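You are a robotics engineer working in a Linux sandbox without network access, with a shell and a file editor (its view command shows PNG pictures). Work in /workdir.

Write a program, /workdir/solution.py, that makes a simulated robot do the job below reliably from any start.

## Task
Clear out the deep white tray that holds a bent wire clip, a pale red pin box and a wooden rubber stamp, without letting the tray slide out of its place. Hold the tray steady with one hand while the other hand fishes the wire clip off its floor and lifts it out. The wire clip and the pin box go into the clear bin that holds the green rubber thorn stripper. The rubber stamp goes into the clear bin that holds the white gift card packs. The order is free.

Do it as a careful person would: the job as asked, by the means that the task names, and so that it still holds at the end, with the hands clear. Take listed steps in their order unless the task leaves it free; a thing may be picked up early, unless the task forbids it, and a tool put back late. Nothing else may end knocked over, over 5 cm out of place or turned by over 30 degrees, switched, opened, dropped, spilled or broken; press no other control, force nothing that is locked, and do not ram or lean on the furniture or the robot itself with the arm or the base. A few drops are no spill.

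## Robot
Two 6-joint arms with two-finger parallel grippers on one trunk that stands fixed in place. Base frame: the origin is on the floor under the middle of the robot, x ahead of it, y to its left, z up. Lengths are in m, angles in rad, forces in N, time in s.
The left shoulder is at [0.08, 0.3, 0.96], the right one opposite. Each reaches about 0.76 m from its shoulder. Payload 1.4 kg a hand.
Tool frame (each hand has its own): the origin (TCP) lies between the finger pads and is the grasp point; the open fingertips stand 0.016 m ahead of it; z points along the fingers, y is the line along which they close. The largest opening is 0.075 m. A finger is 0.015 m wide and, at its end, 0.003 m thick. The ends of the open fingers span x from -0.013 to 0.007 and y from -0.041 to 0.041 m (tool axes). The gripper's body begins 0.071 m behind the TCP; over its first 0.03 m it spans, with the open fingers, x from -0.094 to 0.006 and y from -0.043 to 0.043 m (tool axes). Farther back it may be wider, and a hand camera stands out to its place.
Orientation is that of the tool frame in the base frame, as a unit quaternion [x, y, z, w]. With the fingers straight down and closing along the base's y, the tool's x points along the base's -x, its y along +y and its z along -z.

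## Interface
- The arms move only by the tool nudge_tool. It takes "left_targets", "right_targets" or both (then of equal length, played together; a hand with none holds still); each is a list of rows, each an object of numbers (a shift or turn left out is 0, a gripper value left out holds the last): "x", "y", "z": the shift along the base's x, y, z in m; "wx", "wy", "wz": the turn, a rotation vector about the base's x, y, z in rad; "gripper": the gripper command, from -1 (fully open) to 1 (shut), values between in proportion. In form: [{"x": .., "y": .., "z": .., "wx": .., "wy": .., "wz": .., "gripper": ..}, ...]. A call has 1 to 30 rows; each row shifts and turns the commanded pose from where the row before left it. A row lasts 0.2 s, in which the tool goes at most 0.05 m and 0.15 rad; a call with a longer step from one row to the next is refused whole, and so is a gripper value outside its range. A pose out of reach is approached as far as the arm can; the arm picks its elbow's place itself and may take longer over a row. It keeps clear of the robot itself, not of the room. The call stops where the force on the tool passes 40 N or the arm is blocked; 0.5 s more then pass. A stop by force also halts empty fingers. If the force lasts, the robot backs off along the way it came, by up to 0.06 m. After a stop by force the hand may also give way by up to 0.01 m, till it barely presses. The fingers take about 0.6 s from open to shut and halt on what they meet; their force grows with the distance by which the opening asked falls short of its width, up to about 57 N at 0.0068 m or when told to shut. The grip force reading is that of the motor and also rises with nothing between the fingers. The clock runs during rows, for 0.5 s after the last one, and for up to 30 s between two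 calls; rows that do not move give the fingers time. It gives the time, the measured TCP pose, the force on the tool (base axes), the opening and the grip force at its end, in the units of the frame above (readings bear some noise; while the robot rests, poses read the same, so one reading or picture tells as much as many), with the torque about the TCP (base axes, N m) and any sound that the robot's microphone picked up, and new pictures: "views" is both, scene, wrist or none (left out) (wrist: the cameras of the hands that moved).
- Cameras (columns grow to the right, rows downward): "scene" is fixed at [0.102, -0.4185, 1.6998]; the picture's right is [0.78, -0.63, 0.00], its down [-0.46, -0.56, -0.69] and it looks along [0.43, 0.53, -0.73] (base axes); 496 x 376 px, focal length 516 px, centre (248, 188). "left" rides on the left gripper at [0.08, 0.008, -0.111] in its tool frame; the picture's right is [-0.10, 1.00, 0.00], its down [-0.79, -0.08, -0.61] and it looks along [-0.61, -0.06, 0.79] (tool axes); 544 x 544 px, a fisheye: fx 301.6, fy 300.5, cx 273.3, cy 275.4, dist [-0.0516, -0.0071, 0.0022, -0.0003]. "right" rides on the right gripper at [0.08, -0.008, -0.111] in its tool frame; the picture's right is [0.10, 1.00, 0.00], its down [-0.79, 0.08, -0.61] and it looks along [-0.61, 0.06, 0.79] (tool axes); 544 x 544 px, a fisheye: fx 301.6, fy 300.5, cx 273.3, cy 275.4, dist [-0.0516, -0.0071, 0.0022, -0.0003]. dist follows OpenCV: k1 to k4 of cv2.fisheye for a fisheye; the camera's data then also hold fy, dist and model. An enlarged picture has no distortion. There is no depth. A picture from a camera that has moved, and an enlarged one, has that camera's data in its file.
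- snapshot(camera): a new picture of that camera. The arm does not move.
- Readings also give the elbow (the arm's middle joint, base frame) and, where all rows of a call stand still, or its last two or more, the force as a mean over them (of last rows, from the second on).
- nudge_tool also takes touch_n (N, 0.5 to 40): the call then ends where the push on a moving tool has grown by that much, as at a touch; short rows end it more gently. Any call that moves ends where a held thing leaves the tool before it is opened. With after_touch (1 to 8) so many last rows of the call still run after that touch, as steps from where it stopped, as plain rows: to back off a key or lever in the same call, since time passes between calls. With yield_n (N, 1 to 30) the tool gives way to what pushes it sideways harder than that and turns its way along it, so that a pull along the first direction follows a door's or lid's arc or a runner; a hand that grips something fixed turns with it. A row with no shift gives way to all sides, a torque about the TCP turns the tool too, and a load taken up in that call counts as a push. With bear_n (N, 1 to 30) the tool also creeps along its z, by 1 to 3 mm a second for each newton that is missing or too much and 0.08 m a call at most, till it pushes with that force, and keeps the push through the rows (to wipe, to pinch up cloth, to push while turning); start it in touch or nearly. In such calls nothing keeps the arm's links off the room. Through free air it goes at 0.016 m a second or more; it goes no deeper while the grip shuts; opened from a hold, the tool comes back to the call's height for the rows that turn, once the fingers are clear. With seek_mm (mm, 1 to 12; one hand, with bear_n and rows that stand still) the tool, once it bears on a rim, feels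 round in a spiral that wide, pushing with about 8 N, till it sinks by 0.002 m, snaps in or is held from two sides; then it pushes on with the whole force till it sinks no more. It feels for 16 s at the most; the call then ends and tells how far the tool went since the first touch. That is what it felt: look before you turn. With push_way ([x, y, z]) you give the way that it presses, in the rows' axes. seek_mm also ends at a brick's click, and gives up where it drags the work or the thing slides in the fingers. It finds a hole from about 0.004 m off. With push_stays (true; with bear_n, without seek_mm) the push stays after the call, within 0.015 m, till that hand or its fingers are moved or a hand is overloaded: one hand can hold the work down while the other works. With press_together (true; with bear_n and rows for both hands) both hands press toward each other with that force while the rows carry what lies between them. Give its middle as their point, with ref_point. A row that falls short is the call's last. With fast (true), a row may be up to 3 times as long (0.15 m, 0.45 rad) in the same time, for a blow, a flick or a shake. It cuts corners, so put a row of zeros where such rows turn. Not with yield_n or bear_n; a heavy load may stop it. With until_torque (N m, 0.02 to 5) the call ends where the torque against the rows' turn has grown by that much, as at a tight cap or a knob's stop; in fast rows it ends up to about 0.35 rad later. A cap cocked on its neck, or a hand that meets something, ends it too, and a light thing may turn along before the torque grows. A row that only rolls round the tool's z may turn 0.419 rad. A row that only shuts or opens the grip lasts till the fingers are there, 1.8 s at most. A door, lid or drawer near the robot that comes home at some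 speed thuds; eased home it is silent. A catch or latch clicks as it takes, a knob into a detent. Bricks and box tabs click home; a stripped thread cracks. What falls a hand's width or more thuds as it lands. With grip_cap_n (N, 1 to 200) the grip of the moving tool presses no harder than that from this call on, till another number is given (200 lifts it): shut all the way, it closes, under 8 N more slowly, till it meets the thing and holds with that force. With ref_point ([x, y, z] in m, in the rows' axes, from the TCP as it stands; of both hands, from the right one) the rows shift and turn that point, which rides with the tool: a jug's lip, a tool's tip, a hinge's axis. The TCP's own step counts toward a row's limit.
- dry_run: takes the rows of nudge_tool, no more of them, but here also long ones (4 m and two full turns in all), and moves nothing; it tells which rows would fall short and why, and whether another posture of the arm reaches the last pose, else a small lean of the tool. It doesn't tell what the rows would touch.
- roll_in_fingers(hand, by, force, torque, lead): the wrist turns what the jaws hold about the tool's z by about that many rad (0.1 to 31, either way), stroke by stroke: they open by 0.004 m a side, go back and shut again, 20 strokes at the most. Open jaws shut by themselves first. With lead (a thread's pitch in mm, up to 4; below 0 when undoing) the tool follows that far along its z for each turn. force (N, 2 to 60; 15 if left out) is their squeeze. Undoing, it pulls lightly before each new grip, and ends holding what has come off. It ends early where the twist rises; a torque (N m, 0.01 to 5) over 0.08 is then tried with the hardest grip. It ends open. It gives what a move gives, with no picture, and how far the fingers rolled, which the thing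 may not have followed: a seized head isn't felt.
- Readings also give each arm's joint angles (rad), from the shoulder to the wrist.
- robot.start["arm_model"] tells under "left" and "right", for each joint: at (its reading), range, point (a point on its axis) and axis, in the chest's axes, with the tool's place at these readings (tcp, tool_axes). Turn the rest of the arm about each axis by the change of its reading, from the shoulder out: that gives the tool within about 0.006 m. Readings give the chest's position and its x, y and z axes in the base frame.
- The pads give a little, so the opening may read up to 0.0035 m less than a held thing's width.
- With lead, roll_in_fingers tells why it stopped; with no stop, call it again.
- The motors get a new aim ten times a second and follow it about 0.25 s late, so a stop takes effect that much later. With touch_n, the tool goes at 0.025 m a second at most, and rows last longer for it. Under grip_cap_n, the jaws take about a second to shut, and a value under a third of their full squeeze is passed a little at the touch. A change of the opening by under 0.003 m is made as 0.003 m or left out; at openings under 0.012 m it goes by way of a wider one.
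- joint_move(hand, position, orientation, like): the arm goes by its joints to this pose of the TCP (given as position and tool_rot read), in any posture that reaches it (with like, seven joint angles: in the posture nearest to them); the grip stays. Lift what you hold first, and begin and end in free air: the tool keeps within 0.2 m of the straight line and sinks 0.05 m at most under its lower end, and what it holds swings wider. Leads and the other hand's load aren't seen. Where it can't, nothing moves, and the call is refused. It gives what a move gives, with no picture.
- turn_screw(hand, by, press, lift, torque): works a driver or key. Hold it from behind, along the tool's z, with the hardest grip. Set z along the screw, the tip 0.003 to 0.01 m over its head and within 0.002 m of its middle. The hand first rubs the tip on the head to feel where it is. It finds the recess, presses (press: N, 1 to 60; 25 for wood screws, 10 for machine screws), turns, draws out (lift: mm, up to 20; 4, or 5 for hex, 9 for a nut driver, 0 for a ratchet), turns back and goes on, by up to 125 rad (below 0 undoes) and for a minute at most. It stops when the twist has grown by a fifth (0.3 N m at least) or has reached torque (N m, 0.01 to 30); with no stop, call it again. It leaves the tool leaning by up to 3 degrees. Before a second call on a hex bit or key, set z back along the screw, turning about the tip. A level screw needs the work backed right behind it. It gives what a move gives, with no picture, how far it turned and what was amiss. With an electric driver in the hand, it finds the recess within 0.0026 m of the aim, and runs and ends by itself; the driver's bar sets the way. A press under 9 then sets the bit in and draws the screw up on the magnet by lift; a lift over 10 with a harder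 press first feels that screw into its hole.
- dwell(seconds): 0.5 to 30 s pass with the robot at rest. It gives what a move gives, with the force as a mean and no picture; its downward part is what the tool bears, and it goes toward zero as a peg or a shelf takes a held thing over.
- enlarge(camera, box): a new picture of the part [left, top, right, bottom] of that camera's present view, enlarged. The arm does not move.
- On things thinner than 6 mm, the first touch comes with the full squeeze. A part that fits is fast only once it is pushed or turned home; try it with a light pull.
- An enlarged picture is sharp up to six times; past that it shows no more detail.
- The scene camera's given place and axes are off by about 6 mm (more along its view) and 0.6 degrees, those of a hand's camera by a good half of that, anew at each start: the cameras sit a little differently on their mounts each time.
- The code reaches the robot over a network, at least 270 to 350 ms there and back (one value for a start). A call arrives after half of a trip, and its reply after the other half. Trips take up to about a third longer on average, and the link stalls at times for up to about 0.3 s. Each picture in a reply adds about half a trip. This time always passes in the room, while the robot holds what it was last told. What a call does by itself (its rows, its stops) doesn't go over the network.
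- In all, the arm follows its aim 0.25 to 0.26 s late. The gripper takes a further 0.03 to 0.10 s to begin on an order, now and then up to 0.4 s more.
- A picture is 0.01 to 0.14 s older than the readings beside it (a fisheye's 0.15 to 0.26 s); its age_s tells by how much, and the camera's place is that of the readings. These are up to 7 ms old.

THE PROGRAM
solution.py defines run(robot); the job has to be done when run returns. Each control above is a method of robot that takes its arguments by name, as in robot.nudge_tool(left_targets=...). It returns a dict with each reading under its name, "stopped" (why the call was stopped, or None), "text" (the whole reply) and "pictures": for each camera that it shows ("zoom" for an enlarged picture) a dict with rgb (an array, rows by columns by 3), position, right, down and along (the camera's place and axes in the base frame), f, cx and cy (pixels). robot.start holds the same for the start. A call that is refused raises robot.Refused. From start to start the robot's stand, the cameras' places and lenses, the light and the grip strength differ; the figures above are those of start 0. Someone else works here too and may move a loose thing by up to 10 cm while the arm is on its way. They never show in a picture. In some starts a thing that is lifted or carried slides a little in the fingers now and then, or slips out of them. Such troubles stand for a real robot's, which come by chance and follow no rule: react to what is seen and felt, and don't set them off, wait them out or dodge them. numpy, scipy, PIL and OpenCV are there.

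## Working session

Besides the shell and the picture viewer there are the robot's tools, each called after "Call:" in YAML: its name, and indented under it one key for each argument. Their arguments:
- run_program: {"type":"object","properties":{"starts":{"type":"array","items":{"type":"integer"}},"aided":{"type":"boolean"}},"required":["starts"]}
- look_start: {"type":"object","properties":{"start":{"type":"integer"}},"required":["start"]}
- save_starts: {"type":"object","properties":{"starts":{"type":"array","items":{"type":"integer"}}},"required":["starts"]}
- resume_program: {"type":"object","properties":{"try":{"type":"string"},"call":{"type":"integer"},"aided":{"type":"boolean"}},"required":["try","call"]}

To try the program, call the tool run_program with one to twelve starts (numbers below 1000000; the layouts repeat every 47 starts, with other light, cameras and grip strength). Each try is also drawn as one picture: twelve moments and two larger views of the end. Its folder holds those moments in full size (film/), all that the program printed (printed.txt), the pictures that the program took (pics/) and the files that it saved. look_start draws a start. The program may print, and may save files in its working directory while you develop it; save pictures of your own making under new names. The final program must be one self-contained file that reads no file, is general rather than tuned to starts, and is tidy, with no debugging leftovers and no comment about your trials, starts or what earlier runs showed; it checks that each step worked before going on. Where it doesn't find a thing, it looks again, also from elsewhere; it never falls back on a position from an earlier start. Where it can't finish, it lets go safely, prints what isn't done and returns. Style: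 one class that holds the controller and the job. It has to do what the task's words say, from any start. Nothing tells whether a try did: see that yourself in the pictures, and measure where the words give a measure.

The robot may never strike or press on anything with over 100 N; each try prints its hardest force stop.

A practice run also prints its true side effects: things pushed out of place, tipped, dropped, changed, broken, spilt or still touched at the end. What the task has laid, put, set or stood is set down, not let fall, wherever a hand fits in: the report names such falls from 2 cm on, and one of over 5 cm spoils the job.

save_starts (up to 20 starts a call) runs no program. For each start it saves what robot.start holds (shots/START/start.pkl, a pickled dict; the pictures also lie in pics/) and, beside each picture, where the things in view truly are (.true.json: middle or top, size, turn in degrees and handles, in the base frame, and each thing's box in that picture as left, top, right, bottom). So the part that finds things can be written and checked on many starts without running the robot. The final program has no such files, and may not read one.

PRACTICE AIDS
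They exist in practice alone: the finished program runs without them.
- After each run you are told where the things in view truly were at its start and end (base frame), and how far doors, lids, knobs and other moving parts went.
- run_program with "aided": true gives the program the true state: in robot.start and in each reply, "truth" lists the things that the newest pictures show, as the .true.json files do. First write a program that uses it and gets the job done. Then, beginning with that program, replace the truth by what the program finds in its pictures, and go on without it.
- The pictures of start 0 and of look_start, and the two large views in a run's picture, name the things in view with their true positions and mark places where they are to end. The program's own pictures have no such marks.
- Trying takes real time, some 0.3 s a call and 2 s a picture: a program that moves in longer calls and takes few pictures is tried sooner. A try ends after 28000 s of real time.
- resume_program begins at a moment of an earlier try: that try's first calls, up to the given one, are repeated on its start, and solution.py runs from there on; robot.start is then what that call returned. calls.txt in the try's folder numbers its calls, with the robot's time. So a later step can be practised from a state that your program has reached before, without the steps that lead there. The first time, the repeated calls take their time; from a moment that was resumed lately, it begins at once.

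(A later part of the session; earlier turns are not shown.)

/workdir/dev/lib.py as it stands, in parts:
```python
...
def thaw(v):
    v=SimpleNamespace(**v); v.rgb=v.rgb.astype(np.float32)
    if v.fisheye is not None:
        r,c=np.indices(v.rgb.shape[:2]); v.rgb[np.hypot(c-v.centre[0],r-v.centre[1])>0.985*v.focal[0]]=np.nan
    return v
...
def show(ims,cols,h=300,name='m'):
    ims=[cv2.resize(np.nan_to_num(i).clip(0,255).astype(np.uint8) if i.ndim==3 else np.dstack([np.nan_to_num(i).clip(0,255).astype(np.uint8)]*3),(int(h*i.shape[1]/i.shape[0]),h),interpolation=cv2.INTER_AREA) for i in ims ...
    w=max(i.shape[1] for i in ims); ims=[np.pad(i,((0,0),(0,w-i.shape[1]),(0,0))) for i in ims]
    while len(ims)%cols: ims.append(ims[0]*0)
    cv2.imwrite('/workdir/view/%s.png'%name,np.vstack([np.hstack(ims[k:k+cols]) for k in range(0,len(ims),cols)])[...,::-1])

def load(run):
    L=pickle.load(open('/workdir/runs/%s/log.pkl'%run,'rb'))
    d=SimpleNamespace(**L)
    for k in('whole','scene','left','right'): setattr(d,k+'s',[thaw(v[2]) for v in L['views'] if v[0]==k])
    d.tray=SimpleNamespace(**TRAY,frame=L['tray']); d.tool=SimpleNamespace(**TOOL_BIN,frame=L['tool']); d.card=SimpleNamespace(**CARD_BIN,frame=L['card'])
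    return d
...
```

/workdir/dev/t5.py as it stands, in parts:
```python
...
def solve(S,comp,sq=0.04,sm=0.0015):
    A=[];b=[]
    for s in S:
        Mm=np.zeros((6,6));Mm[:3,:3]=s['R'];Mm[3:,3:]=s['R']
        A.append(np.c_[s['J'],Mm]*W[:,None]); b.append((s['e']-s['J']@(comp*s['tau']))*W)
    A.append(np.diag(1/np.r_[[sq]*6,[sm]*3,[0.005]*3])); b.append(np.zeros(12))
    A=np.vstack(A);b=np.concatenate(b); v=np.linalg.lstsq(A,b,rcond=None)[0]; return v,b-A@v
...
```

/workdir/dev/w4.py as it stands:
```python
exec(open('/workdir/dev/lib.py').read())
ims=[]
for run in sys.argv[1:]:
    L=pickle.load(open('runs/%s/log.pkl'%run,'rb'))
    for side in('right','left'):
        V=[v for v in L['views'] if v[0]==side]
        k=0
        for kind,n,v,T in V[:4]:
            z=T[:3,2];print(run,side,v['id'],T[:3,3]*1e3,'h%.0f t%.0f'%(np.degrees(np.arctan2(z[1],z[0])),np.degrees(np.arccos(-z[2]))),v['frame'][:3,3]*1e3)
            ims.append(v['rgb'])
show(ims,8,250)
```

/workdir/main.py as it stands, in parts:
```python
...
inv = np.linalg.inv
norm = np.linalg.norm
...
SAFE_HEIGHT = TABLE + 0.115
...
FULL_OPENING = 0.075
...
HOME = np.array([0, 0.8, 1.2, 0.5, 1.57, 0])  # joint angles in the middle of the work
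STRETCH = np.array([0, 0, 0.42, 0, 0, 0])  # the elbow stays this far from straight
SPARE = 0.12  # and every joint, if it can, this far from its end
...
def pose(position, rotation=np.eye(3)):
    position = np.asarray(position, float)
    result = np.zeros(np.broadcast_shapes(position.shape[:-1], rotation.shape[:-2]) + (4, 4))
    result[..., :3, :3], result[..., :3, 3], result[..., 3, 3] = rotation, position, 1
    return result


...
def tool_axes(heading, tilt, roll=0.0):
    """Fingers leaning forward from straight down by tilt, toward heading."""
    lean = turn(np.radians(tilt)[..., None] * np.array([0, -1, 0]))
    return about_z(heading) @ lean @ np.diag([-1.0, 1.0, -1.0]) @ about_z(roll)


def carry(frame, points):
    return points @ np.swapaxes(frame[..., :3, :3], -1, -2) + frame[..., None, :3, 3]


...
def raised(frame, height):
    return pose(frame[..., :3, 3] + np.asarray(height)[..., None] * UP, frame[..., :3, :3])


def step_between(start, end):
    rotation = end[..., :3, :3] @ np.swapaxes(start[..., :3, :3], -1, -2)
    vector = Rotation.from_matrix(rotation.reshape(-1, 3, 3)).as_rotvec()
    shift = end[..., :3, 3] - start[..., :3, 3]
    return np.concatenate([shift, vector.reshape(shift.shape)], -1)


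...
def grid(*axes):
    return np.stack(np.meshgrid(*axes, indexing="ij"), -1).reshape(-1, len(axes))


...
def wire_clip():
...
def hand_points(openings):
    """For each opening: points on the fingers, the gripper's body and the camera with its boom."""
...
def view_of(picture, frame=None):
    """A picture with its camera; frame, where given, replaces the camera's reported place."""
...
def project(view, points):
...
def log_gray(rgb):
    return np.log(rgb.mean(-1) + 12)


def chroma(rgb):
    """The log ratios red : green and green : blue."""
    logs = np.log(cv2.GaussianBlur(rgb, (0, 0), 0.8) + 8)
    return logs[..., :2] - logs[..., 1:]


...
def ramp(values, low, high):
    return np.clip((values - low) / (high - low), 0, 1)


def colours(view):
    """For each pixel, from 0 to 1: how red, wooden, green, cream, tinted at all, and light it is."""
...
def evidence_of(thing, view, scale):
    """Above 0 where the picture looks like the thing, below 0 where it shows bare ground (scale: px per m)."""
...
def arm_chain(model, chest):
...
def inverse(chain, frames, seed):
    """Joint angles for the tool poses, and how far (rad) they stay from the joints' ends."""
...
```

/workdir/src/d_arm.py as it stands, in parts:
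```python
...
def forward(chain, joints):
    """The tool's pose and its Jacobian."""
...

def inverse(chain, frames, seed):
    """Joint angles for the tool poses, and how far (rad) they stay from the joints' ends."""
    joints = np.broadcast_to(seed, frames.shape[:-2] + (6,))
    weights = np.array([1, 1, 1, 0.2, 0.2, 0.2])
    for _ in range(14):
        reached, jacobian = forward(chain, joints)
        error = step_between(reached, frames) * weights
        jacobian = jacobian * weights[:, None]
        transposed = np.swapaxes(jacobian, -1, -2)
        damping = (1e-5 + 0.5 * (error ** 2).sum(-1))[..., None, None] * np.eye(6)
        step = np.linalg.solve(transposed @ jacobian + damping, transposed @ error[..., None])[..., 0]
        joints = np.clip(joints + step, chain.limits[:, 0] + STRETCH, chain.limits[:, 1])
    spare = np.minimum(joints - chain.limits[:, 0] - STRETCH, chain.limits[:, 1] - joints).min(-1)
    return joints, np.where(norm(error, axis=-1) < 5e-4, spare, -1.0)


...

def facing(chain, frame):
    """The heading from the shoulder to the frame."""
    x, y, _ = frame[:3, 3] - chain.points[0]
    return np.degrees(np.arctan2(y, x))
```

View /workdir/view/m.png

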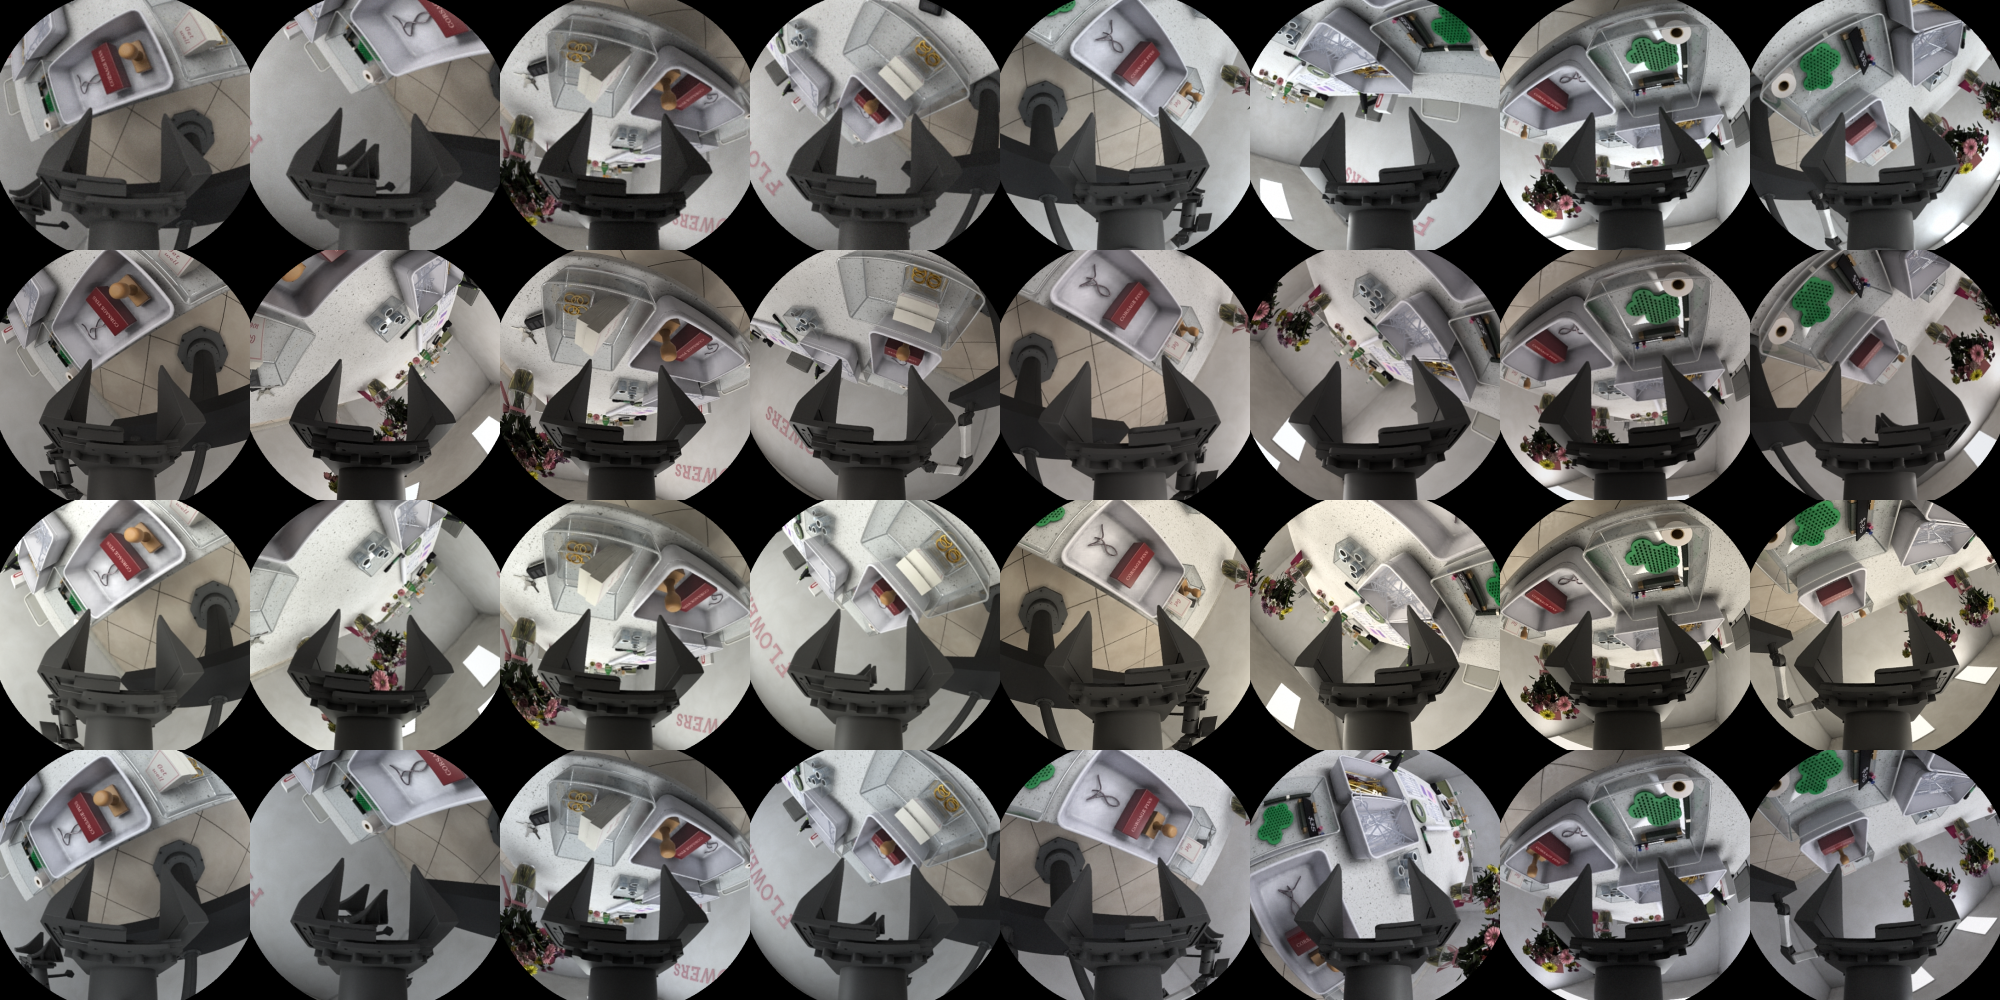

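```bash
cd /workdir; grep -n "look_from" -B3 -A3 dev/tail_exp3.py runs/010_start7/solution.py | grep -v "^--" | cut -c1-230 | tail -50; python3 dev/w4.py 010_start7 010_start8 | head -16
```

```text
dev/tail_exp3.py-41-    for h,b in((R,j.card_bin),(L,j.tool_bin)):
dev/tail_exp3.py-42-        c=b.frame[:3,3]*[1,1,0]+[0,0,TABLE];t=j.tray.frame[:3,3]*[1,1,0]+[0,0,TABLE]
dev/tail_exp3.py-43-        for eye,s in((t+[-.07,.13*h.sign,.27],pts(j.tray)),(c+[-.02,.13*h.sign,.21],pts(b,b,j.tray)),(c+[-.17,0,.19],pts(b,b,j.tray)),(c+[-.06,-.13*h.sign,.22],pts(b)),(t+[-.03,.05*h.sign,.22],pts(j.tray))):
dev/tail_exp3.py:44:            v=j.look_from(h,eye,s)
dev/tail_exp3.py-45-            if j.robot.start.get('x'): print((v.frame[:3,3]-eye)*1e3)
dev/tail_exp3.py-46-        j.park(h)
runs/010_start7/solution.py-643-        view.cast = hand.cast
runs/010_start7/solution.py-644-        return view
runs/010_start7/solution.py-645-
runs/010_start7/solution.py:646:    def look_from(self, hand, eye, sights):
runs/010_start7/solution.py-647-        """Takes the hand's camera to near the eye, turned so that the sights show above the fingers."""
runs/010_start7/solution.py-648-        axes = tool_axes(*grid(np.arange(-90, 91, 15.0), np.arange(20, 71, 10.0), np.arange(-120, 121, 30.0)).T)
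runs/010_start7/solution.py-649-        tools = pose(eye - axes @ hand.mount[:3, 3], axes)
runs/010_start7/solution.py-717-    for h,b in((R,j.card_bin),(L,j.tool_bin)):
runs/010_start7/solution.py-718-        c=b.frame[:3,3]*[1,1,0]+[0,0,TABLE];t=j.tray.frame[:3,3]*[1,1,0]+[0,0,TABLE]
runs/010_start7/solution.py-719-        for eye,s in((t+[-.07,.13*h.sign,.27],pts(j.tray)),(c+[-.02,.13*h.sign,.21],pts(b,b,j.tray)),(c+[-.17,0,.19],pts(b,b,j.tray)),(c+[-.06,-.13*h.sign,.22],pts(b)),(t+[-.03,.05*h.sign,.22],pts(j
runs/010_start7/solution.py:720:            v=j.look_from(h,eye,s)
runs/010_start7/solution.py-721-            if j.robot.start.get('x'): print((v.frame[:3,3]-eye)*1e3)
runs/010_start7/solution.py-722-        j.park(h)Traceback (most recent call last):
  File "/workdir/dev/w4.py", line 9, in <module>
    z=T[:3,2];print(run,side,v['id'],T[:3,3]*1e3,'h%.0f t%.0f'%(np.degrees(np.arctan2(z[1],z[0])),np.degrees(np.arccos(-z[2]))),v['frame'][:3,3]*1e3)
                             ~^^^^^^
KeyError: 'id'
```

View /workdir/view/m.png

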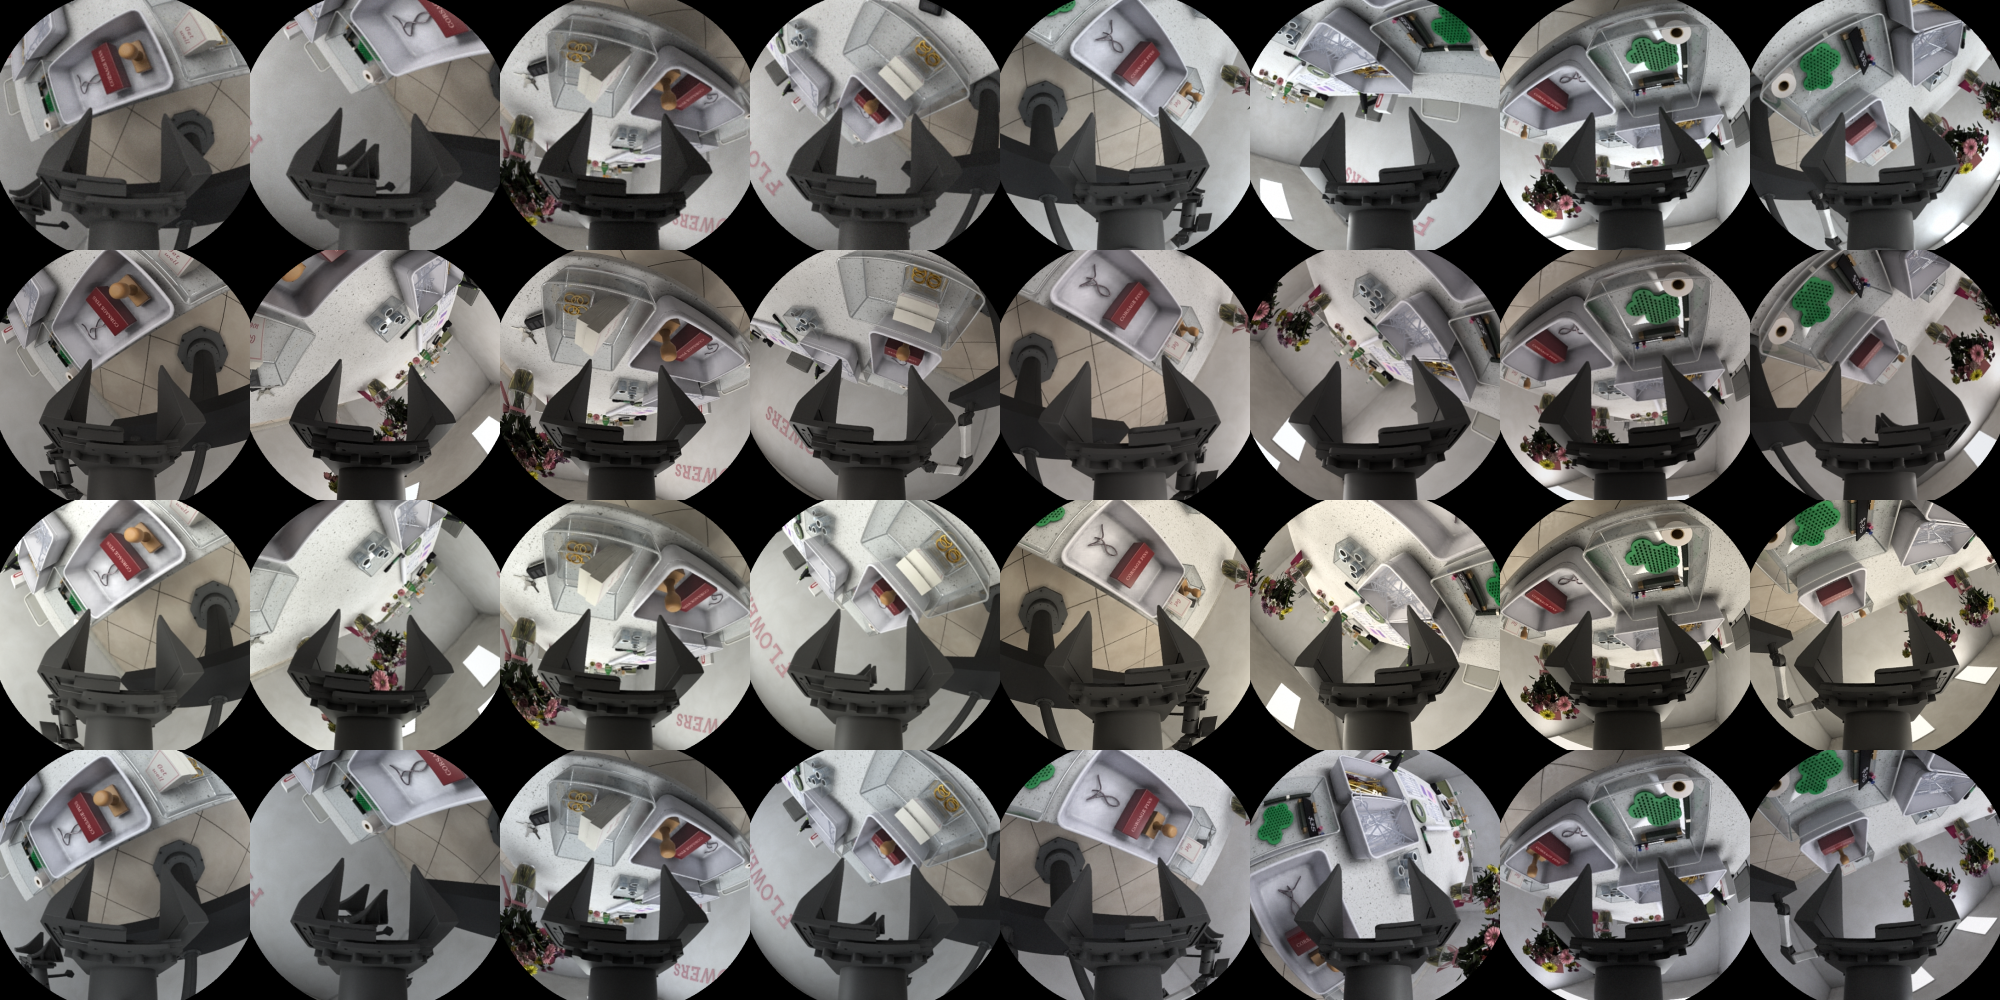

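```bash
cd /workdir; cat > dev/w5.py <<'EOF'
exec(open('/workdir/dev/lib.py').read())
st=pickle.load(open('shots/1/start.pkl','rb'))
L=load('012_start1')
side='left';sign=1
model=arm_chain(st['arm_model'][side],pose(st['chest position'],np.transpose(st['chest axes'])))
print(np.round(model.limits,2))
tool=pose(st[side+'_position'],Rotation.from_quat(st[side+'_tool_rot']).as_matrix());mount=inv(tool)@view_of(st['pictures'][side]).frame
aim=[l for l in L.log if l['n']==73][0]['q'];print(aim)
G=grid(np.arange(-90, 91, 15.0), np.arange(20, 71, 10.0), np.arange(-120, 121, 30.0))
in_bin=carry(L.tool.frame, grid([-1, 0, 1], [-1, 0, 1], [-1]) * [*L.tool.half, 0.03])
np.set_printoptions(precision=2)
for seed in(aim,HOME):
  for eye in ([-0.06, -0.13, 0.155],):
    eye=L.tool.frame[:3,3]+eye
    axes = tool_axes(*G.T)
    tools = pose(eye - axes @ mount[:3, 3], axes)
    lift = np.maximum(SAFE_HEIGHT + 0.01 - carry(tools, hand_points(FULL_OPENING))[..., 2].min(-1), 0)
    tools = raised(tools, lift)
    joints, spare = inverse(model, tools, seed)
    rays = carry(inv(tools @ mount), in_bin)
    rays /= norm(rays, axis=-1, keepdims=True)
    missed = (ramp(rays[..., 2], 0.75, 0.5) + ramp(rays[..., 1], -0.2, 0.2)).mean(-1)
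    cost = missed + 0.03 * norm(joints - aim, axis=1) + 5 * lift + 10 * ramp(spare, 0.2, -0.5)
    for k in list(np.argsort(cost)[:4])+list(np.argsort(missed+5*lift)[:8]): print(G[k],'%.2f %.2f %.3f %.2f'%(cost[k],missed[k],lift[k],spare[k]),joints[k])
    print((spare>0.2).mean())
EOF
python3 dev/w5.py
```

```text
[[-2.6  3. ]
 [-1.5  2.1]
 [ 0.   3. ]
 [-1.5  1.5]
 [ 0.   3.1]
 [-2.1  2.1]]
[ 0.8  0.4  1.1  1.1  1.6 -1.6]
[-15.  60. -60.] 0.98 0.90 0.000 0.47 [0.33 0.61 0.92 0.56 1.63 1.08]
[ 30.  70. -30.] 1.01 0.92 0.000 0.35 [0.5  0.57 0.8  0.8  2.5  1.03]
[ 0. 70. 90.] 1.01 0.97 0.000 0.31 [ 0.78  0.89  0.77  0.39  2.29 -1.24]
[-75.  50.  60.] 1.02 1.00 0.000 0.59 [ 0.7   0.43  1.17  0.76  1.12 -1.47]
[75. 20.  0.] 10.12 0.08 0.000 -1.00 [ 0.91  0.61  1.39  1.54  2.59 -2.06]
[ 60.  20. -30.] 10.13 0.08 0.003 -1.00 [ 0.87  0.57  1.33  1.54  2.52 -2.06]
[90. 20.  0.] 10.13 0.10 0.000 -1.00 [ 0.86  0.51  1.31  1.54  2.3  -2.06]
[60. 20.  0.] 10.16 0.11 0.000 -1.00 [ 0.92  0.73  1.48  1.54  2.9  -2.06]
[90. 30. 30.] 10.15 0.11 0.000 -1.00 [ 0.91  0.61  1.38  1.54  2.51 -2.06]
[ 45.  20. -30.] 10.17 0.10 0.003 -1.00 [ 0.9   0.68  1.42  1.54  2.83 -2.06]
[ 75.  20. -30.] 10.15 0.11 0.003 -1.00 [ 0.82  0.49  1.27  1.54  2.26 -2.06]
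[ 45.  30. -30.] 10.18 0.13 0.000 -1.00 [ 0.83  0.7   1.5   1.54  3.03 -2.06]
0.07977207977207977
[ 30.  40. -60.] 0.30 0.19 0.000 0.25 [0.37 0.57 0.87 1.22 2.1  1.81]
[ 15.  40. -60.] 0.41 0.32 0.000 0.30 [0.34 0.65 0.75 1.13 1.94 1.53]
[ 30.  50. -60.] 0.44 0.33 0.000 0.31 [0.4  0.46 1.05 1.01 2.23 1.75]
[ 15.  50. -60.] 0.52 0.42 0.000 0.55 [0.36 0.51 1.01 0.85 2.03 1.48]
[75. 20.  0.] 10.18 0.08 0.000 -1.00 [0.33 0.9  0.45 1.54 1.92 1.61]
[ 60.  20. -30.] 10.20 0.08 0.003 -1.00 [0.34 0.82 0.45 1.54 1.91 1.88]
[90. 20.  0.] 10.21 0.10 0.000 -1.00 [0.34 0.77 0.49 1.54 1.9  1.89]
[60. 20.  0.] 10.21 0.11 0.000 -1.00 [0.34 0.94 0.45 1.54 1.91 1.34]
[90. 30. 30.] 10.21 0.11 0.000 -1.00 [0.36 0.9  0.45 1.54 2.08 1.34]
[ 45.  20. -30.] 10.22 0.10 0.003 -1.00 [0.32 0.86 0.45 1.54 1.88 1.59]
[ 75.  20. -30.] 10.24 0.11 0.003 -1.00 [0.37 0.7  0.59 1.54 1.94 2.06]
[ 45.  30. -30.] 10.23 0.13 0.000 -1.00 [0.36 0.84 0.45 1.54 2.04 1.58]
0.12108262108262108
```

```bash
cd /workdir; sed -n '/^pick right/,/^fill/p' runs/012_start3/log.txt | head -24 | cut -c1-200; echo; sed -n '/^transfer left right pin box/,/^survey/p' runs/012_start0/log.txt | grep -v "fit " | cut -c1-200; cat dev/w2.py
```

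```text
pick right rubber stamp  t50 call 22
  grip 56 -> 54.0 0.0 moved [0. 0. 0.]
  settle [  -1  -76 1008] calls 0 lack [-1.4 -4.3  0. ] lead [-0.3  2.3 -5.9] [-7.1, -3.8, -3.1]
  settle [  -1  -76 1001] calls 2 lack [-1.4 -2.3 -1.2] lead [ 0.4 -0.1  1.4] [-1.2, 1.1, -0.8]
  settle [ -1 -76 983] calls 4 lack [ -1.   -0.6 -11. ] lead [-0.5  1.3 -3.9] [-3.9, -2.2, -2.1]
SETBACK in pick the hand did not get down to the rubber stamp
SETBACK in transfer the hand did not get down to the rubber stamp
SETBACK in fill the hand did not get down to the rubber stamp
fill bin with the thorn stripper  t63 call 29
pick right rubber stamp  t261 call 116
  grip 57 -> 57.0 0.0 moved [-0.7 -0.7  2.5]
  settle [   0  -74 1014] calls 0 lack [4.2 1.3 0. ] lead [ 0.8  2.4 -5.4] [-7.2, -4.1, -3.7]
  settle [   0  -74 1000] calls 1 lack [-0.5 -0.1 -1.6] lead [ 0.4  2.3 -7. ] [5.1, 2.2, 3.5]
  settle [  0 -74 982] calls 2 lack [-0.2  0.9 -0.8] lead [0.2 2.6 6. ] [12.5, 5.2, 4.1]
  settle [  0 -74 970] calls 1 lack [0.6 0.7 2.5] lead [0.8 3.4 8.5] [8.0, 3.7, 2.2]
  settle [  0 -74 960] calls 3 lack [-0.2 -0.1 -0.7] lead [-0.3  1.8 -6.3] [3.5, 2.4, 2.7]
  grip 0 -> 25.5 23.2 moved [ 0.  -1.1 -2.8]
   TRUTH stamp [534.  -6. 943.] -> [ 534.    2. 1058.] 0.0 15
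  look 46 right call 127 sc 76 [-0.8  1.6  0.1] [-0.  -0.1  0.2]
   fit rubber stamp [46, 47] n 3000 [   0  -65 1046] yaw -178 lean 13 gap 111 m [67 22] 0.6s err [ 3.  1. -1.] y0 t15
  slid [-1.6  0.5 -2.9] [-0.8  2.  -1. ] w 0.0255
set_down right bin with the gift cards t284 call 128
   place 31 [ 52  -9 930] h-22 t38 perch 0 lean 2 cl 904 8
   TRUTH stamp [ 534.    2. 1058.] -> [ 614. -146. 1063.] -86.0 20

transfer left right pin box bin with the thorn stripper t303 call 141
   grips 25 [  2 -15 923] h0 t37 o72 w40 c13 | 25 [  2 -15 925] h-0 t38 o70 w40 c13 | -4 [ -6 -14 945] h-40 t49 o26 w24 c-1 |
approach left pin box bin with the thorn stripper  t303 call 141
  look 47 left call 143 sc 98 [-1.  -0.2 -0.6] [ 0.  -0.2  0.1]
  settle [  2 -15 998] calls 1 lack [-0.9  0.7  3.2] lead [-0.9 -0.3 -0. ] [9.7, -6.4, 4.2]
  look 49 left call 146 sc 95 [-1.1 -0.6 -2.3] [ 0.2  0.3 -0.1]
   grips 25 [  4 -15 923] h0 t42 o71 w40 c13 |
pick left pin box  t319 call 147
  grip 71 -> 71.9 0.1 moved [0. 0. 0.]
  settle [  4 -15 993] calls 2 lack [0.6 1.3 0.3] lead [-1.  -0.4  6.6] [5.8, -3.9, 3.1]
  settle [  4 -15 963] calls 1 lack [ 0.7  1.  -0.4] lead [-0.2  0.6  6.2] [5.1, -3.2, 0.8]
  settle [  4 -15 945] calls 1 lack [ 0.5 -0.6 -0.2] lead [ 0.3 -0.1  6. ] [5.1, -4.1, 1.7]
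  settle [  4 -15 933] calls 2 lack [ 0.4  0.2 -3.3] lead [ 0.5  0.1 -2. ] [-8.5, 5.5, -2.7]
  settle [  4 -15 923] calls 2 lack [ 0.5  0.3 -0.1] lead [-0.1  1.6 -6.5] [-3.0, 1.7, 0.5]
  grip 0 -> 39.4 12.1 moved [ 0.   0.5 -1.5]
   TRUTH box [539.  55. 924.] -> [ 536.   56. 1035.] 0.0 1
  look 51 left call 159 sc 80 [-0.5 -1.3  0.4] [ 0.  -0.1 -0.2]
  slid [1.2 1.4 1.9] [-2.   3.4 -0.8] w 0.0394
set_down left bin with the thorn stripper t345 call 160
   place 16 [-15   0 938] h75 t47 perch 13 lean 2 cl -0 8
   TRUTH box [ 537.   56. 1035.] -> [ 569.  277. 1015.] 75.0 12
  tray sc 104 [534.1  67.1] 0.1
   TRUTH box [ 569.  277. 1015.] -> [ 568.  278. 1020.] 75.0 11
  look 54 left call 164 sc 23 [-0.1  0.   1. ] [-0.  -0.1 -0. ]
  slid [ 1.9 -0.3  0.6] [ 0.5  2.9 -0.3] w 0.0394
   place 17 [-15  -2 937] h75 t50 perch 12 lean 1 cl -0 10
   TRUTH box [ 567.  279. 1020.] -> [ 569.  282. 1012.] 74.0 11
   TRUTH box [ 569.  282. 1012.] -> [558. 276. 977.] 75.0 9
   TRUTH box [558. 276. 977.] -> [557. 276. 967.] 75.0 8
   TRUTH box [557. 276. 967.] -> [559. 277. 975.] 76.0 8
   TRUTH box [559. 277. 975.] -> [560. 277. 979.] 76.0 9
  settle [  8 216 972] calls 4 lack [-13.3   3.1  -6.5] lead [ 0.2  2.1 -0.2] [1.8, -1.2, 0.4]
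   TRUTH box [560. 277. 979.] -> [ 570.  276. 1012.] 75.0 12
  look 56 left call 173 sc 23 [0. 0. 0.] [0. 0. 0.]
  slid [-0.3 -0.2  0.7] [ 0.2 -0.   0.4] w 0.0394
   place -10 [ 40  -2 972] h-61 t47 perch 46 lean 2 cl -0 22
   TRUTH box [ 570.  276. 1012.] -> [ 567.  278. 1029.] 73.0 12
   TRUTH box [ 567.  278. 1029.] -> [ 597.  286. 1054.] -60.0 21
   TRUTH box [ 597.  286. 1054.] -> [ 598.  292. 1003.] -61.0 13
   TRUTH box [ 598.  292. 1003.] -> [ 601.  290. 1002.] -61.0 12
   TRUTH box [ 601.  290. 1002.] -> [ 599.  289. 1014.] -61.0 11
   TRUTH box [ 599.  289. 1014.] -> [ 599.  289. 1006.] -61.0 11
  settle [  61  211 1007] calls 4 lack [ 0.5 -0.1  0.9] lead [ 1.  -2.   0.7] [-0.8, 0.6, -0.8]
   TRUTH box [ 599.  289. 1006.] -> [599. 289. 981.] -61.0 8
   TRUTH box [599. 289. 981.] -> [600. 290. 993.] -61.0 8
  settle [ 61 211 989] calls 2 lack [-0.9 -0.7 -3.2] lead [-0.1 -3.1  6.3] [3.0, 0.9, -0.3]
   TRUTH box [600. 290. 993.] -> [597. 289. 984.] -61.0 6
   TRUTH box [597. 289. 984.] -> [599. 290. 980.] -61.0 5
  settle [ 61 211 977] calls 2 lack [-0.4 -0.5 -2. ] lead [ 1.5 -2.7 -1.7] [3.1, 2.1, 1.6]
   TRUTH box [599. 290. 980.] -> [600. 289. 954.] -61.0 4
   TRUTH box [600. 289. 954.] -> [600. 288. 970.] -61.0 5
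   TRUTH box [598. 287. 971.] -> [598. 287. 964.] -61.0 5
  settle [ 61 211 967] calls 4 lack [1.  0.7 3.5] lead [ 2.  -1.   8.3] [-5.1, -1.0, -2.2]
   TRUTH box [598. 287. 964.] -> [596. 287. 941.] -60.0 18
  grip 53 -> 53.4 0.0 moved [0.9 0.6 3.6]
survey t402 call 190
exec(open('/workdir/dev/lib.py').read())
L=pickle.load(open('runs/%s/log.pkl'%sys.argv[1],'rb'))
for a in sys.argv[2:]:
  lo,hi=map(int,a.split('-'))
  for e in L['log']:
    if lo<=e['n']<=hi:
        h=e['h'];print(e['n'],h[0],'rows',len(e['aims']),'aim',e['A'][:3,3]*1e3,'lag',step_between(e['A'],e['T'])[:3]*1e3,np.degrees(step_between(e['A'],e['T'])[3:]),'daim',np.degrees(e['aims'][-1]-e['a0']),'qlag',np.degrees(e['q']-e['aims'][-1]),'t%.1f'%e['r']['time_s'],e['op'] or '')
```

```bash
cd /workdir; python3 dev/w2.py 012_start3 22-29 | cut -c1-210; echo; python3 dev/w2.py 012_start0 165-171 | cut -c1-210; python3 - <<'EOF'
import pickle,numpy as np
np.set_printoptions(precision=2,suppress=True)
L=pickle.load(open('/workdir/runs/012_start0/log.pkl','rb'))
for e in L['log']:
    if 165<=e['n']<=171: print(e['n'],e['aims'][-1],e['q'])
EOF
```

```text
23 r rows 1 aim [ 546.1    4.8 1001.7] lag [ 0.3 -2.3  5.9] [ 0.4 -0.4 -0.3] daim [0. 0. 0. 0. 0. 0.] qlag [-0.3 -0.9  0.6 -0.3 -0.1  0.1] t54.4 0.05563022062032075
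24 r rows 3 aim [544.7   0.4 995.5] lag [-1.8 -2.2 -2.6] [-0.4  0.6 -0.4] daim [-0.6 -0.7  2.4 -0.5 -1.7 -2.9] qlag [-0.1 -0.5  1.3 -0.2  0.2  0.3] t56.1 
25 r rows 3 aim [ 546.8    0.2 1004.1] lag [-0.4  0.1 -1.4] [-0.2  0.1 -0.4] daim [-0.2 -0.3 -0.9  0.  -0.4 -0.2] qlag [ 0.1 -0.3  0.8 -0.5  0.3  0.4] t57.5 
26 r rows 5 aim [545.4  -2.  984.8] lag [-0.5 -1.   6.2] [ 0.6 -0.2 -0.1] daim [ 0.4  3.  -2.5  2.7  1.6 -0.6] qlag [-0.2 -0.8  0.2 -0.  -0.4  0.1] t59.4 
27 r rows 2 aim [545.5  -0.9 977.2] lag [-1.7 -2.8 -2.4] [ 0.   0.7 -0.1] daim [ 0.3  0.5  0.5 -0.5  0.8  0.2] qlag [-0.3 -0.8  1.9 -0.5 -0.4  0. ] t60.7 
28 r rows 3 aim [546.7   0.9 985.8] lag [-0.5 -1.8 -7.1] [-0.7  0.9 -0. ] daim [-0.2 -3.4  5.4 -4.4 -0.9  0.4] qlag [-0.1  0.8 -0.4  0.7  0.1 -0.2] t62.1 
29 r rows 2 aim [545.5  -0.1 990.5] lag [ 0.5 -1.3  3.9] [ 0.4 -0.5  0. ] daim [ 0.1  1.8 -4.8  3.7  0.4 -0.1] qlag [-0.2 -1.   1.2 -0.8 -0.2 -0.1] t63.4 

166 l rows 2 aim [ 563.7  283.1 1023.9] lag [-1.2 -0.7 -5. ] [-0.3  0.7  0.2] daim [-0.1  0.5  0.   0.  -0.  -1.1] qlag [ 0.   0.4  0.2  0.4 -0.3  0.5] t358.5 
167 l rows 2 aim [ 566.2  279.8 1012.8] lag [-2.2  1.7 -2.6] [-0.5  0.9  0.1] daim [1.1 1.9 0.  0.  2.7 0.6] qlag [-0.3 -0.1  0.5  0.3 -0.7 -0.2] t359.9 
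168 l rows 5 aim [554.9 279.1 975.4] lag [-1.4  0.1  0.3] [ 0.1  0.4 -0.1] daim [0.5 0.6 7.2 0.  0.4 4.5] qlag [ 0.   0.1 -0.2  0.5 -0.1 -0.1] t362.1 
169 l rows 4 aim [552.6 281.  972.3] lag [-0.2 -2.  -6.3] [ 0.3  0.6 -0.4] daim [-0.3 -0.2  0.8  0.  -0.6 -0.3] qlag [ 0.3  0.1  1.4 -0.9  0.2 -0.1] t363.8 
170 l rows 4 aim [555.9 282.2 979.5] lag [-1.2 -1.8 -5.2] [ 0.2  0.7 -0.3] daim [-0.3 -0.1 -1.4  0.  -0.2 -0.1] qlag [ 0.3 -0.   1.2 -0.5  0.  -0.1] t365.5 
171 l rows 4 aim [555.5 282.3 978.2] lag [-0.2 -2.1  0.2] [-0.1 -0.  -0.1] daim [ 0.   0.1  0.2  0.   0.2 -0. ] qlag [ 0.2  0.2 -0.5  0.4 -0.1  0.2] t367.2 
166 [0.21 0.89 0.45 1.54 2.39 1.38] [0.21 0.9  0.46 1.54 2.38 1.39]
167 [0.23 0.93 0.45 1.54 2.44 1.39] [0.22 0.92 0.46 1.54 2.42 1.39]
168 [0.24 0.94 0.58 1.54 2.44 1.47] [0.24 0.94 0.58 1.54 2.44 1.47]
169 [0.23 0.93 0.59 1.54 2.43 1.47] [0.24 0.93 0.62 1.52 2.44 1.46]
170 [0.23 0.93 0.57 1.54 2.43 1.46] [0.23 0.93 0.59 1.53 2.43 1.46]
171 [0.23 0.93 0.57 1.54 2.43 1.46] [0.23 0.94 0.56 1.54 2.43 1.47]
```

```bash
cd /workdir; rm -rf src_v3; cp -r src src_v3; python3 - <<'EOF'
import re
s=open('src/d_arm.py').read()
a=s.index('def inverse'); b=s.index('def facing')
s=s[:a]+'''def inverse(chain, frames):
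    """Joint angles for the tool poses, and by how much (rad) the tool then misses them.

    Near the ends of the joints the tool keeps its place and gives way by turning, most of all by leaning.
    """
    low, high = chain.limits[:, 0] + STRETCH, chain.limits[:, 1]
    joints = np.broadcast_to(HOME, frames.shape[:-2] + (6,))
    weights = np.zeros(frames.shape[:-2] + (6, 6))
    weights[..., :3, :3] = np.eye(3)
    for stiffness in np.geomspace(1, 0.1, 14):
        weights[..., 3:, 3:] = np.swapaxes(frames[..., :3, :3] * [0.3, 0.3 * stiffness ** 0.5, 0.3], -1, -2) * stiffness
        reached, jacobian = forward(chain, joints)
        error, jacobian = weights @ step_between(reached, frames)[..., None], weights @ jacobian
        beyond = np.clip(joints, low + SPARE, high - SPARE) - joints
        springs = (0.5 * stiffness) ** 2 * (beyond != 0)
        damping = (springs + 1e-6 + 0.3 * (error[..., :3, :] ** 2).sum(-2))[..., None] * np.eye(6)
        transposed = np.swapaxes(jacobian, -1, -2)
        step = np.linalg.solve(transposed @ jacobian + damping, transposed @ error + (springs * beyond)[..., None])
        joints = np.clip(joints + np.clip(step[..., 0], -0.7, 0.7), low, high)
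    return joints, norm(step_between(forward(chain, joints)[0], frames) * np.repeat([20, 1], 3), axis=-1)


def reachable(chain, frames):
    return forward(chain, inverse(chain, frames)[0])[0]


'''+s[b:]
open('src/d_arm.py','w').write(s)
EOF
cat > dev/w6.py <<'EOF'
exec(open('/workdir/dev/lib.py').read())
new=inverse
exec(open('src_v3/d_arm.py').read()); old=inverse; inverse=new
st=pickle.load(open('shots/1/start.pkl','rb'))
m=arm_chain(st['arm_model']['left'],pose(st['chest position'],np.transpose(st['chest axes'])))
rng=np.random.default_rng(0);N=4000
T=pose(rng.uniform([.4,-.1,.92],[.65,.35,1.08],(N,3)),tool_axes(rng.uniform(-100,90,N),rng.uniform(15,60,N),rng.uniform(-100,100,N)*(rng.random(N)<.3)))
t=time.time();q,miss=new(m,T);t1=time.time();q0,sp=old(m,T,HOME);print(t1-t,time.time()-t1)
ok=sp>SPARE;print(ok.mean(),(miss<.003).mean(),np.percentile(miss[ok],[50,99,100])*1e3,(miss[ok]>.003).sum())
e=step_between(forward(m,q)[0],T);sel=miss<.5
print('pos err',np.percentile(norm(e[sel,:3],axis=1),[50,90,99,100])*1e3, sel.mean())
np.set_printoptions(precision=2)
for p,h,t in(([.545,.28,.93],75,50),([.545,.0,.95],-87,31),([.61,.28,.93],-30,30),([.55,.1,.92],20,40)):
    for dz in np.arange(0,.13,.02):
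        F=pose(np.add(p,[0,0,dz]),tool_axes(float(h),float(t)));q,miss=new(m,F);e=step_between(F,forward(m,q)[0])
        print(h,'%.2f'%dz,q,'%.3f'%miss,e[:3]*1e3,np.degrees(e[3:]@F[:3,:3]))
EOF
python3 dev/w6.py
```

```text
0.1797335147857666 0.16985058784484863
0.431 0.435 [0. 0. 0.] 0
pos err [0.  0.3 0.8 1.8] 0.79575
75 0.00 [0.25 0.86 0.9  1.36 2.44 1.55] 0.000 [ 0.  0. -0.] [ 0.  0. -0.]
75 0.02 [0.25 0.85 0.84 1.42 2.44 1.53] 0.012 [-0.01  0.02 -0.02] [ 0.66 -0.12 -0.05]
75 0.04 [0.25 0.82 0.83 1.42 2.46 1.51] 0.044 [-0.05  0.06 -0.06] [ 2.31 -1.03 -0.14]
75 0.06 [0.26 0.79 0.82 1.42 2.49 1.48] 0.084 [-0.08  0.1  -0.09] [ 3.94 -2.75 -0.14]
75 0.08 [0.27 0.76 0.8  1.43 2.53 1.45] 0.132 [-0.09  0.13 -0.13] [ 5.5  -5.21  0.01]
75 0.10 [0.29 0.74 0.78 1.43 2.58 1.42] 0.189 [-0.11  0.16 -0.15] [ 6.92 -8.35  0.36]
75 0.12 [0.3  0.72 0.76 1.43 2.65 1.39] 0.255 [-0.11  0.19 -0.15] [  8.12 -12.11   0.91]
-87 0.00 [ 0.42  1.    0.57  1.1   0.91 -0.92] 0.249 [-0.14  0.05 -0.05] [ -2.2  -14.12  -0.13]
-87 0.02 [ 0.41  0.96  0.57  1.1   0.87 -0.9 ] 0.298 [-0.16  0.06 -0.07] [ -2.56 -16.88  -0.27]
-87 0.04 [ 0.4   0.94  0.57  1.09  0.83 -0.88] 0.349 [-0.18  0.06 -0.08] [ -2.9  -19.8   -0.45]
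-87 0.06 [ 0.39  0.91  0.57  1.07  0.79 -0.85] 0.403 [-0.2   0.07 -0.09] [ -3.2  -22.85  -0.67]
-87 0.08 [ 0.38  0.88  0.57  1.05  0.74 -0.82] 0.458 [-0.22  0.07 -0.11] [ -3.44 -26.01  -0.92]
-87 0.10 [ 0.36  0.86  0.57  1.02  0.7  -0.78] 0.515 [-0.23  0.08 -0.12] [ -3.62 -29.24  -1.19]
-87 0.12 [ 0.35  0.83  0.57  0.99  0.65 -0.73] 0.572 [-0.25  0.08 -0.14] [ -3.73 -32.53  -1.47]
-30 0.00 [-0.01  0.92  0.73  1.03  1.32 -0.47] 0.000 [-0.  0.  0.] [-0.  0. -0.]
-30 0.02 [-0.01  0.96  0.57  1.15  1.32 -0.47] 0.001 [-0. -0. -0.] [-0.   -0.04  0.  ]
-30 0.04 [-0.01  0.92  0.57  1.15  1.3  -0.46] 0.042 [-0.02 -0.   -0.01] [-0.13 -2.39  0.02]
-30 0.06 [-0.02  0.88  0.57  1.14  1.28 -0.46] 0.085 [-0.03 -0.   -0.02] [-0.26 -4.89  0.03]
-30 0.08 [-0.02  0.85  0.57  1.14  1.25 -0.45] 0.132 [-0.05 -0.   -0.03] [-0.4  -7.55  0.02]
-30 0.10 [-0.03  0.81  0.57  1.13  1.23 -0.44] 0.181 [-0.06 -0.01 -0.04] [ -0.54 -10.34   0.  ]
-30 0.12 [-0.04  0.78  0.57  1.11  1.21 -0.43] 0.232 [-0.08 -0.01 -0.06] [ -0.68 -13.26  -0.03]
20 0.00 [0.49 0.7  1.2  0.73 2.07 0.71] 0.000 [-0. -0.  0.] [-0.  0. -0.]
20 0.02 [0.49 0.7  1.12 0.81 2.07 0.71] 0.000 [ 0. -0.  0.] [-0.  0.  0.]
20 0.04 [0.49 0.7  1.04 0.89 2.07 0.71] 0.000 [0. 0. 0.] [-0.  0.  0.]
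20 0.06 [0.49 0.71 0.94 0.98 2.07 0.71] 0.000 [ 0.  0. -0.] [0. 0. 0.]
20 0.08 [0.49 0.74 0.81 1.08 2.07 0.71] 0.000 [ 0. -0.  0.] [ 0.  0. -0.]
20 0.10 [0.49 0.79 0.64 1.2  2.07 0.71] 0.000 [-0.  0.  0.] [-0.  0.  0.]
20 0.12 [0.5  0.79 0.57 1.23 2.1  0.7 ] 0.043 [-0.01  0.01 -0.01] [ 0.22 -2.44 -0.03]
```

```bash
cd /workdir; cat > dev/w7.py <<'EOF'
exec(open('/workdir/dev/lib.py').read())
clip=wire_clip();ims=[]
def ev2(thing,view,scale):
    maps = colours(view)
    bare = maps["light"] * (1 - maps["tinted"])
    gray = np.nan_to_num(cv2.GaussianBlur(log_gray(view.rgb), (0, 0), 0.3 * thing.radius * scale))
    size = int(5 * thing.radius * scale + 2) | 1
    disc=cv2.getStructuringElement(cv2.MORPH_ELLIPSE, (size, size))
    depth = cv2.morphologyEx(gray, cv2.MORPH_BLACKHAT, disc)
    line = np.tanh(depth / 0.3) * (gray > 0) * (1 - maps["red"]) * (1 - maps["wood"]) * (1 - maps["green"])
    g=np.nan_to_num(np.clip(view.cast[0]-chroma(view.rgb)[...,0],0,.8)).astype(np.float32)
    line=np.maximum(line,ramp(cv2.morphologyEx(g,cv2.MORPH_BLACKHAT,disc),.1,.45))
    return line - 0.3 * bare * (1 - line)
for run,ids in(('012_start1',(41,45,46)),('012_start3',(28,32,33))):
    L=pickle.load(open('runs/%s/log.pkl'%run,'rb'))
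    print([(n,i,(m*100).round()) for n,i,F,m,t in L['fits'] if n=='wire clip' and len(i)==4][2:4])
    F=[F for n,i,F,m,t in L['fits'] if n=='wire clip' and len(i)==4 and F[1,3]>L['tool'][1,3]-.07][0]
    ids=[i for n,i,F,m,t in L['fits'] if n=='wire clip' and len(i)==4 and F[1,3]>L['tool'][1,3]-.07][0]
    for k in ids[:1]+ids[2:]:
        v=thaw(L['views'][k][2]);sc=v.focal[0]/norm(v.frame[:3,3]-F[:3,3]);c=project(v,F[:3,3]);r=.06*sc
        def crop(im): return cv2.getRectSubPix(np.nan_to_num(im).astype(np.float32),(int(2*r),int(2*r)),tuple(c.tolist()))
        ims+=[crop(v.rgb),crop(evidence_of(clip,v,sc)*190+60),crop(ev2(clip,v,sc)*190+60)]
show(ims,9,220)
EOF
python3 dev/w7.py
```

```text
[('wire clip', [48, 51, 52, 53], array([27.,  0., 17., 32.], dtype=float32)), ('wire clip', [55, 58, 59, 60], array([27.,  0., 20., 32.], dtype=float32))]
[('wire clip', [59, 62, 63, 64], array([14., 16., 32., 19.], dtype=float32)), ('wire clip', [66, 69, 70, 71], array([14., 10., 30., 27.], dtype=float32))]
```

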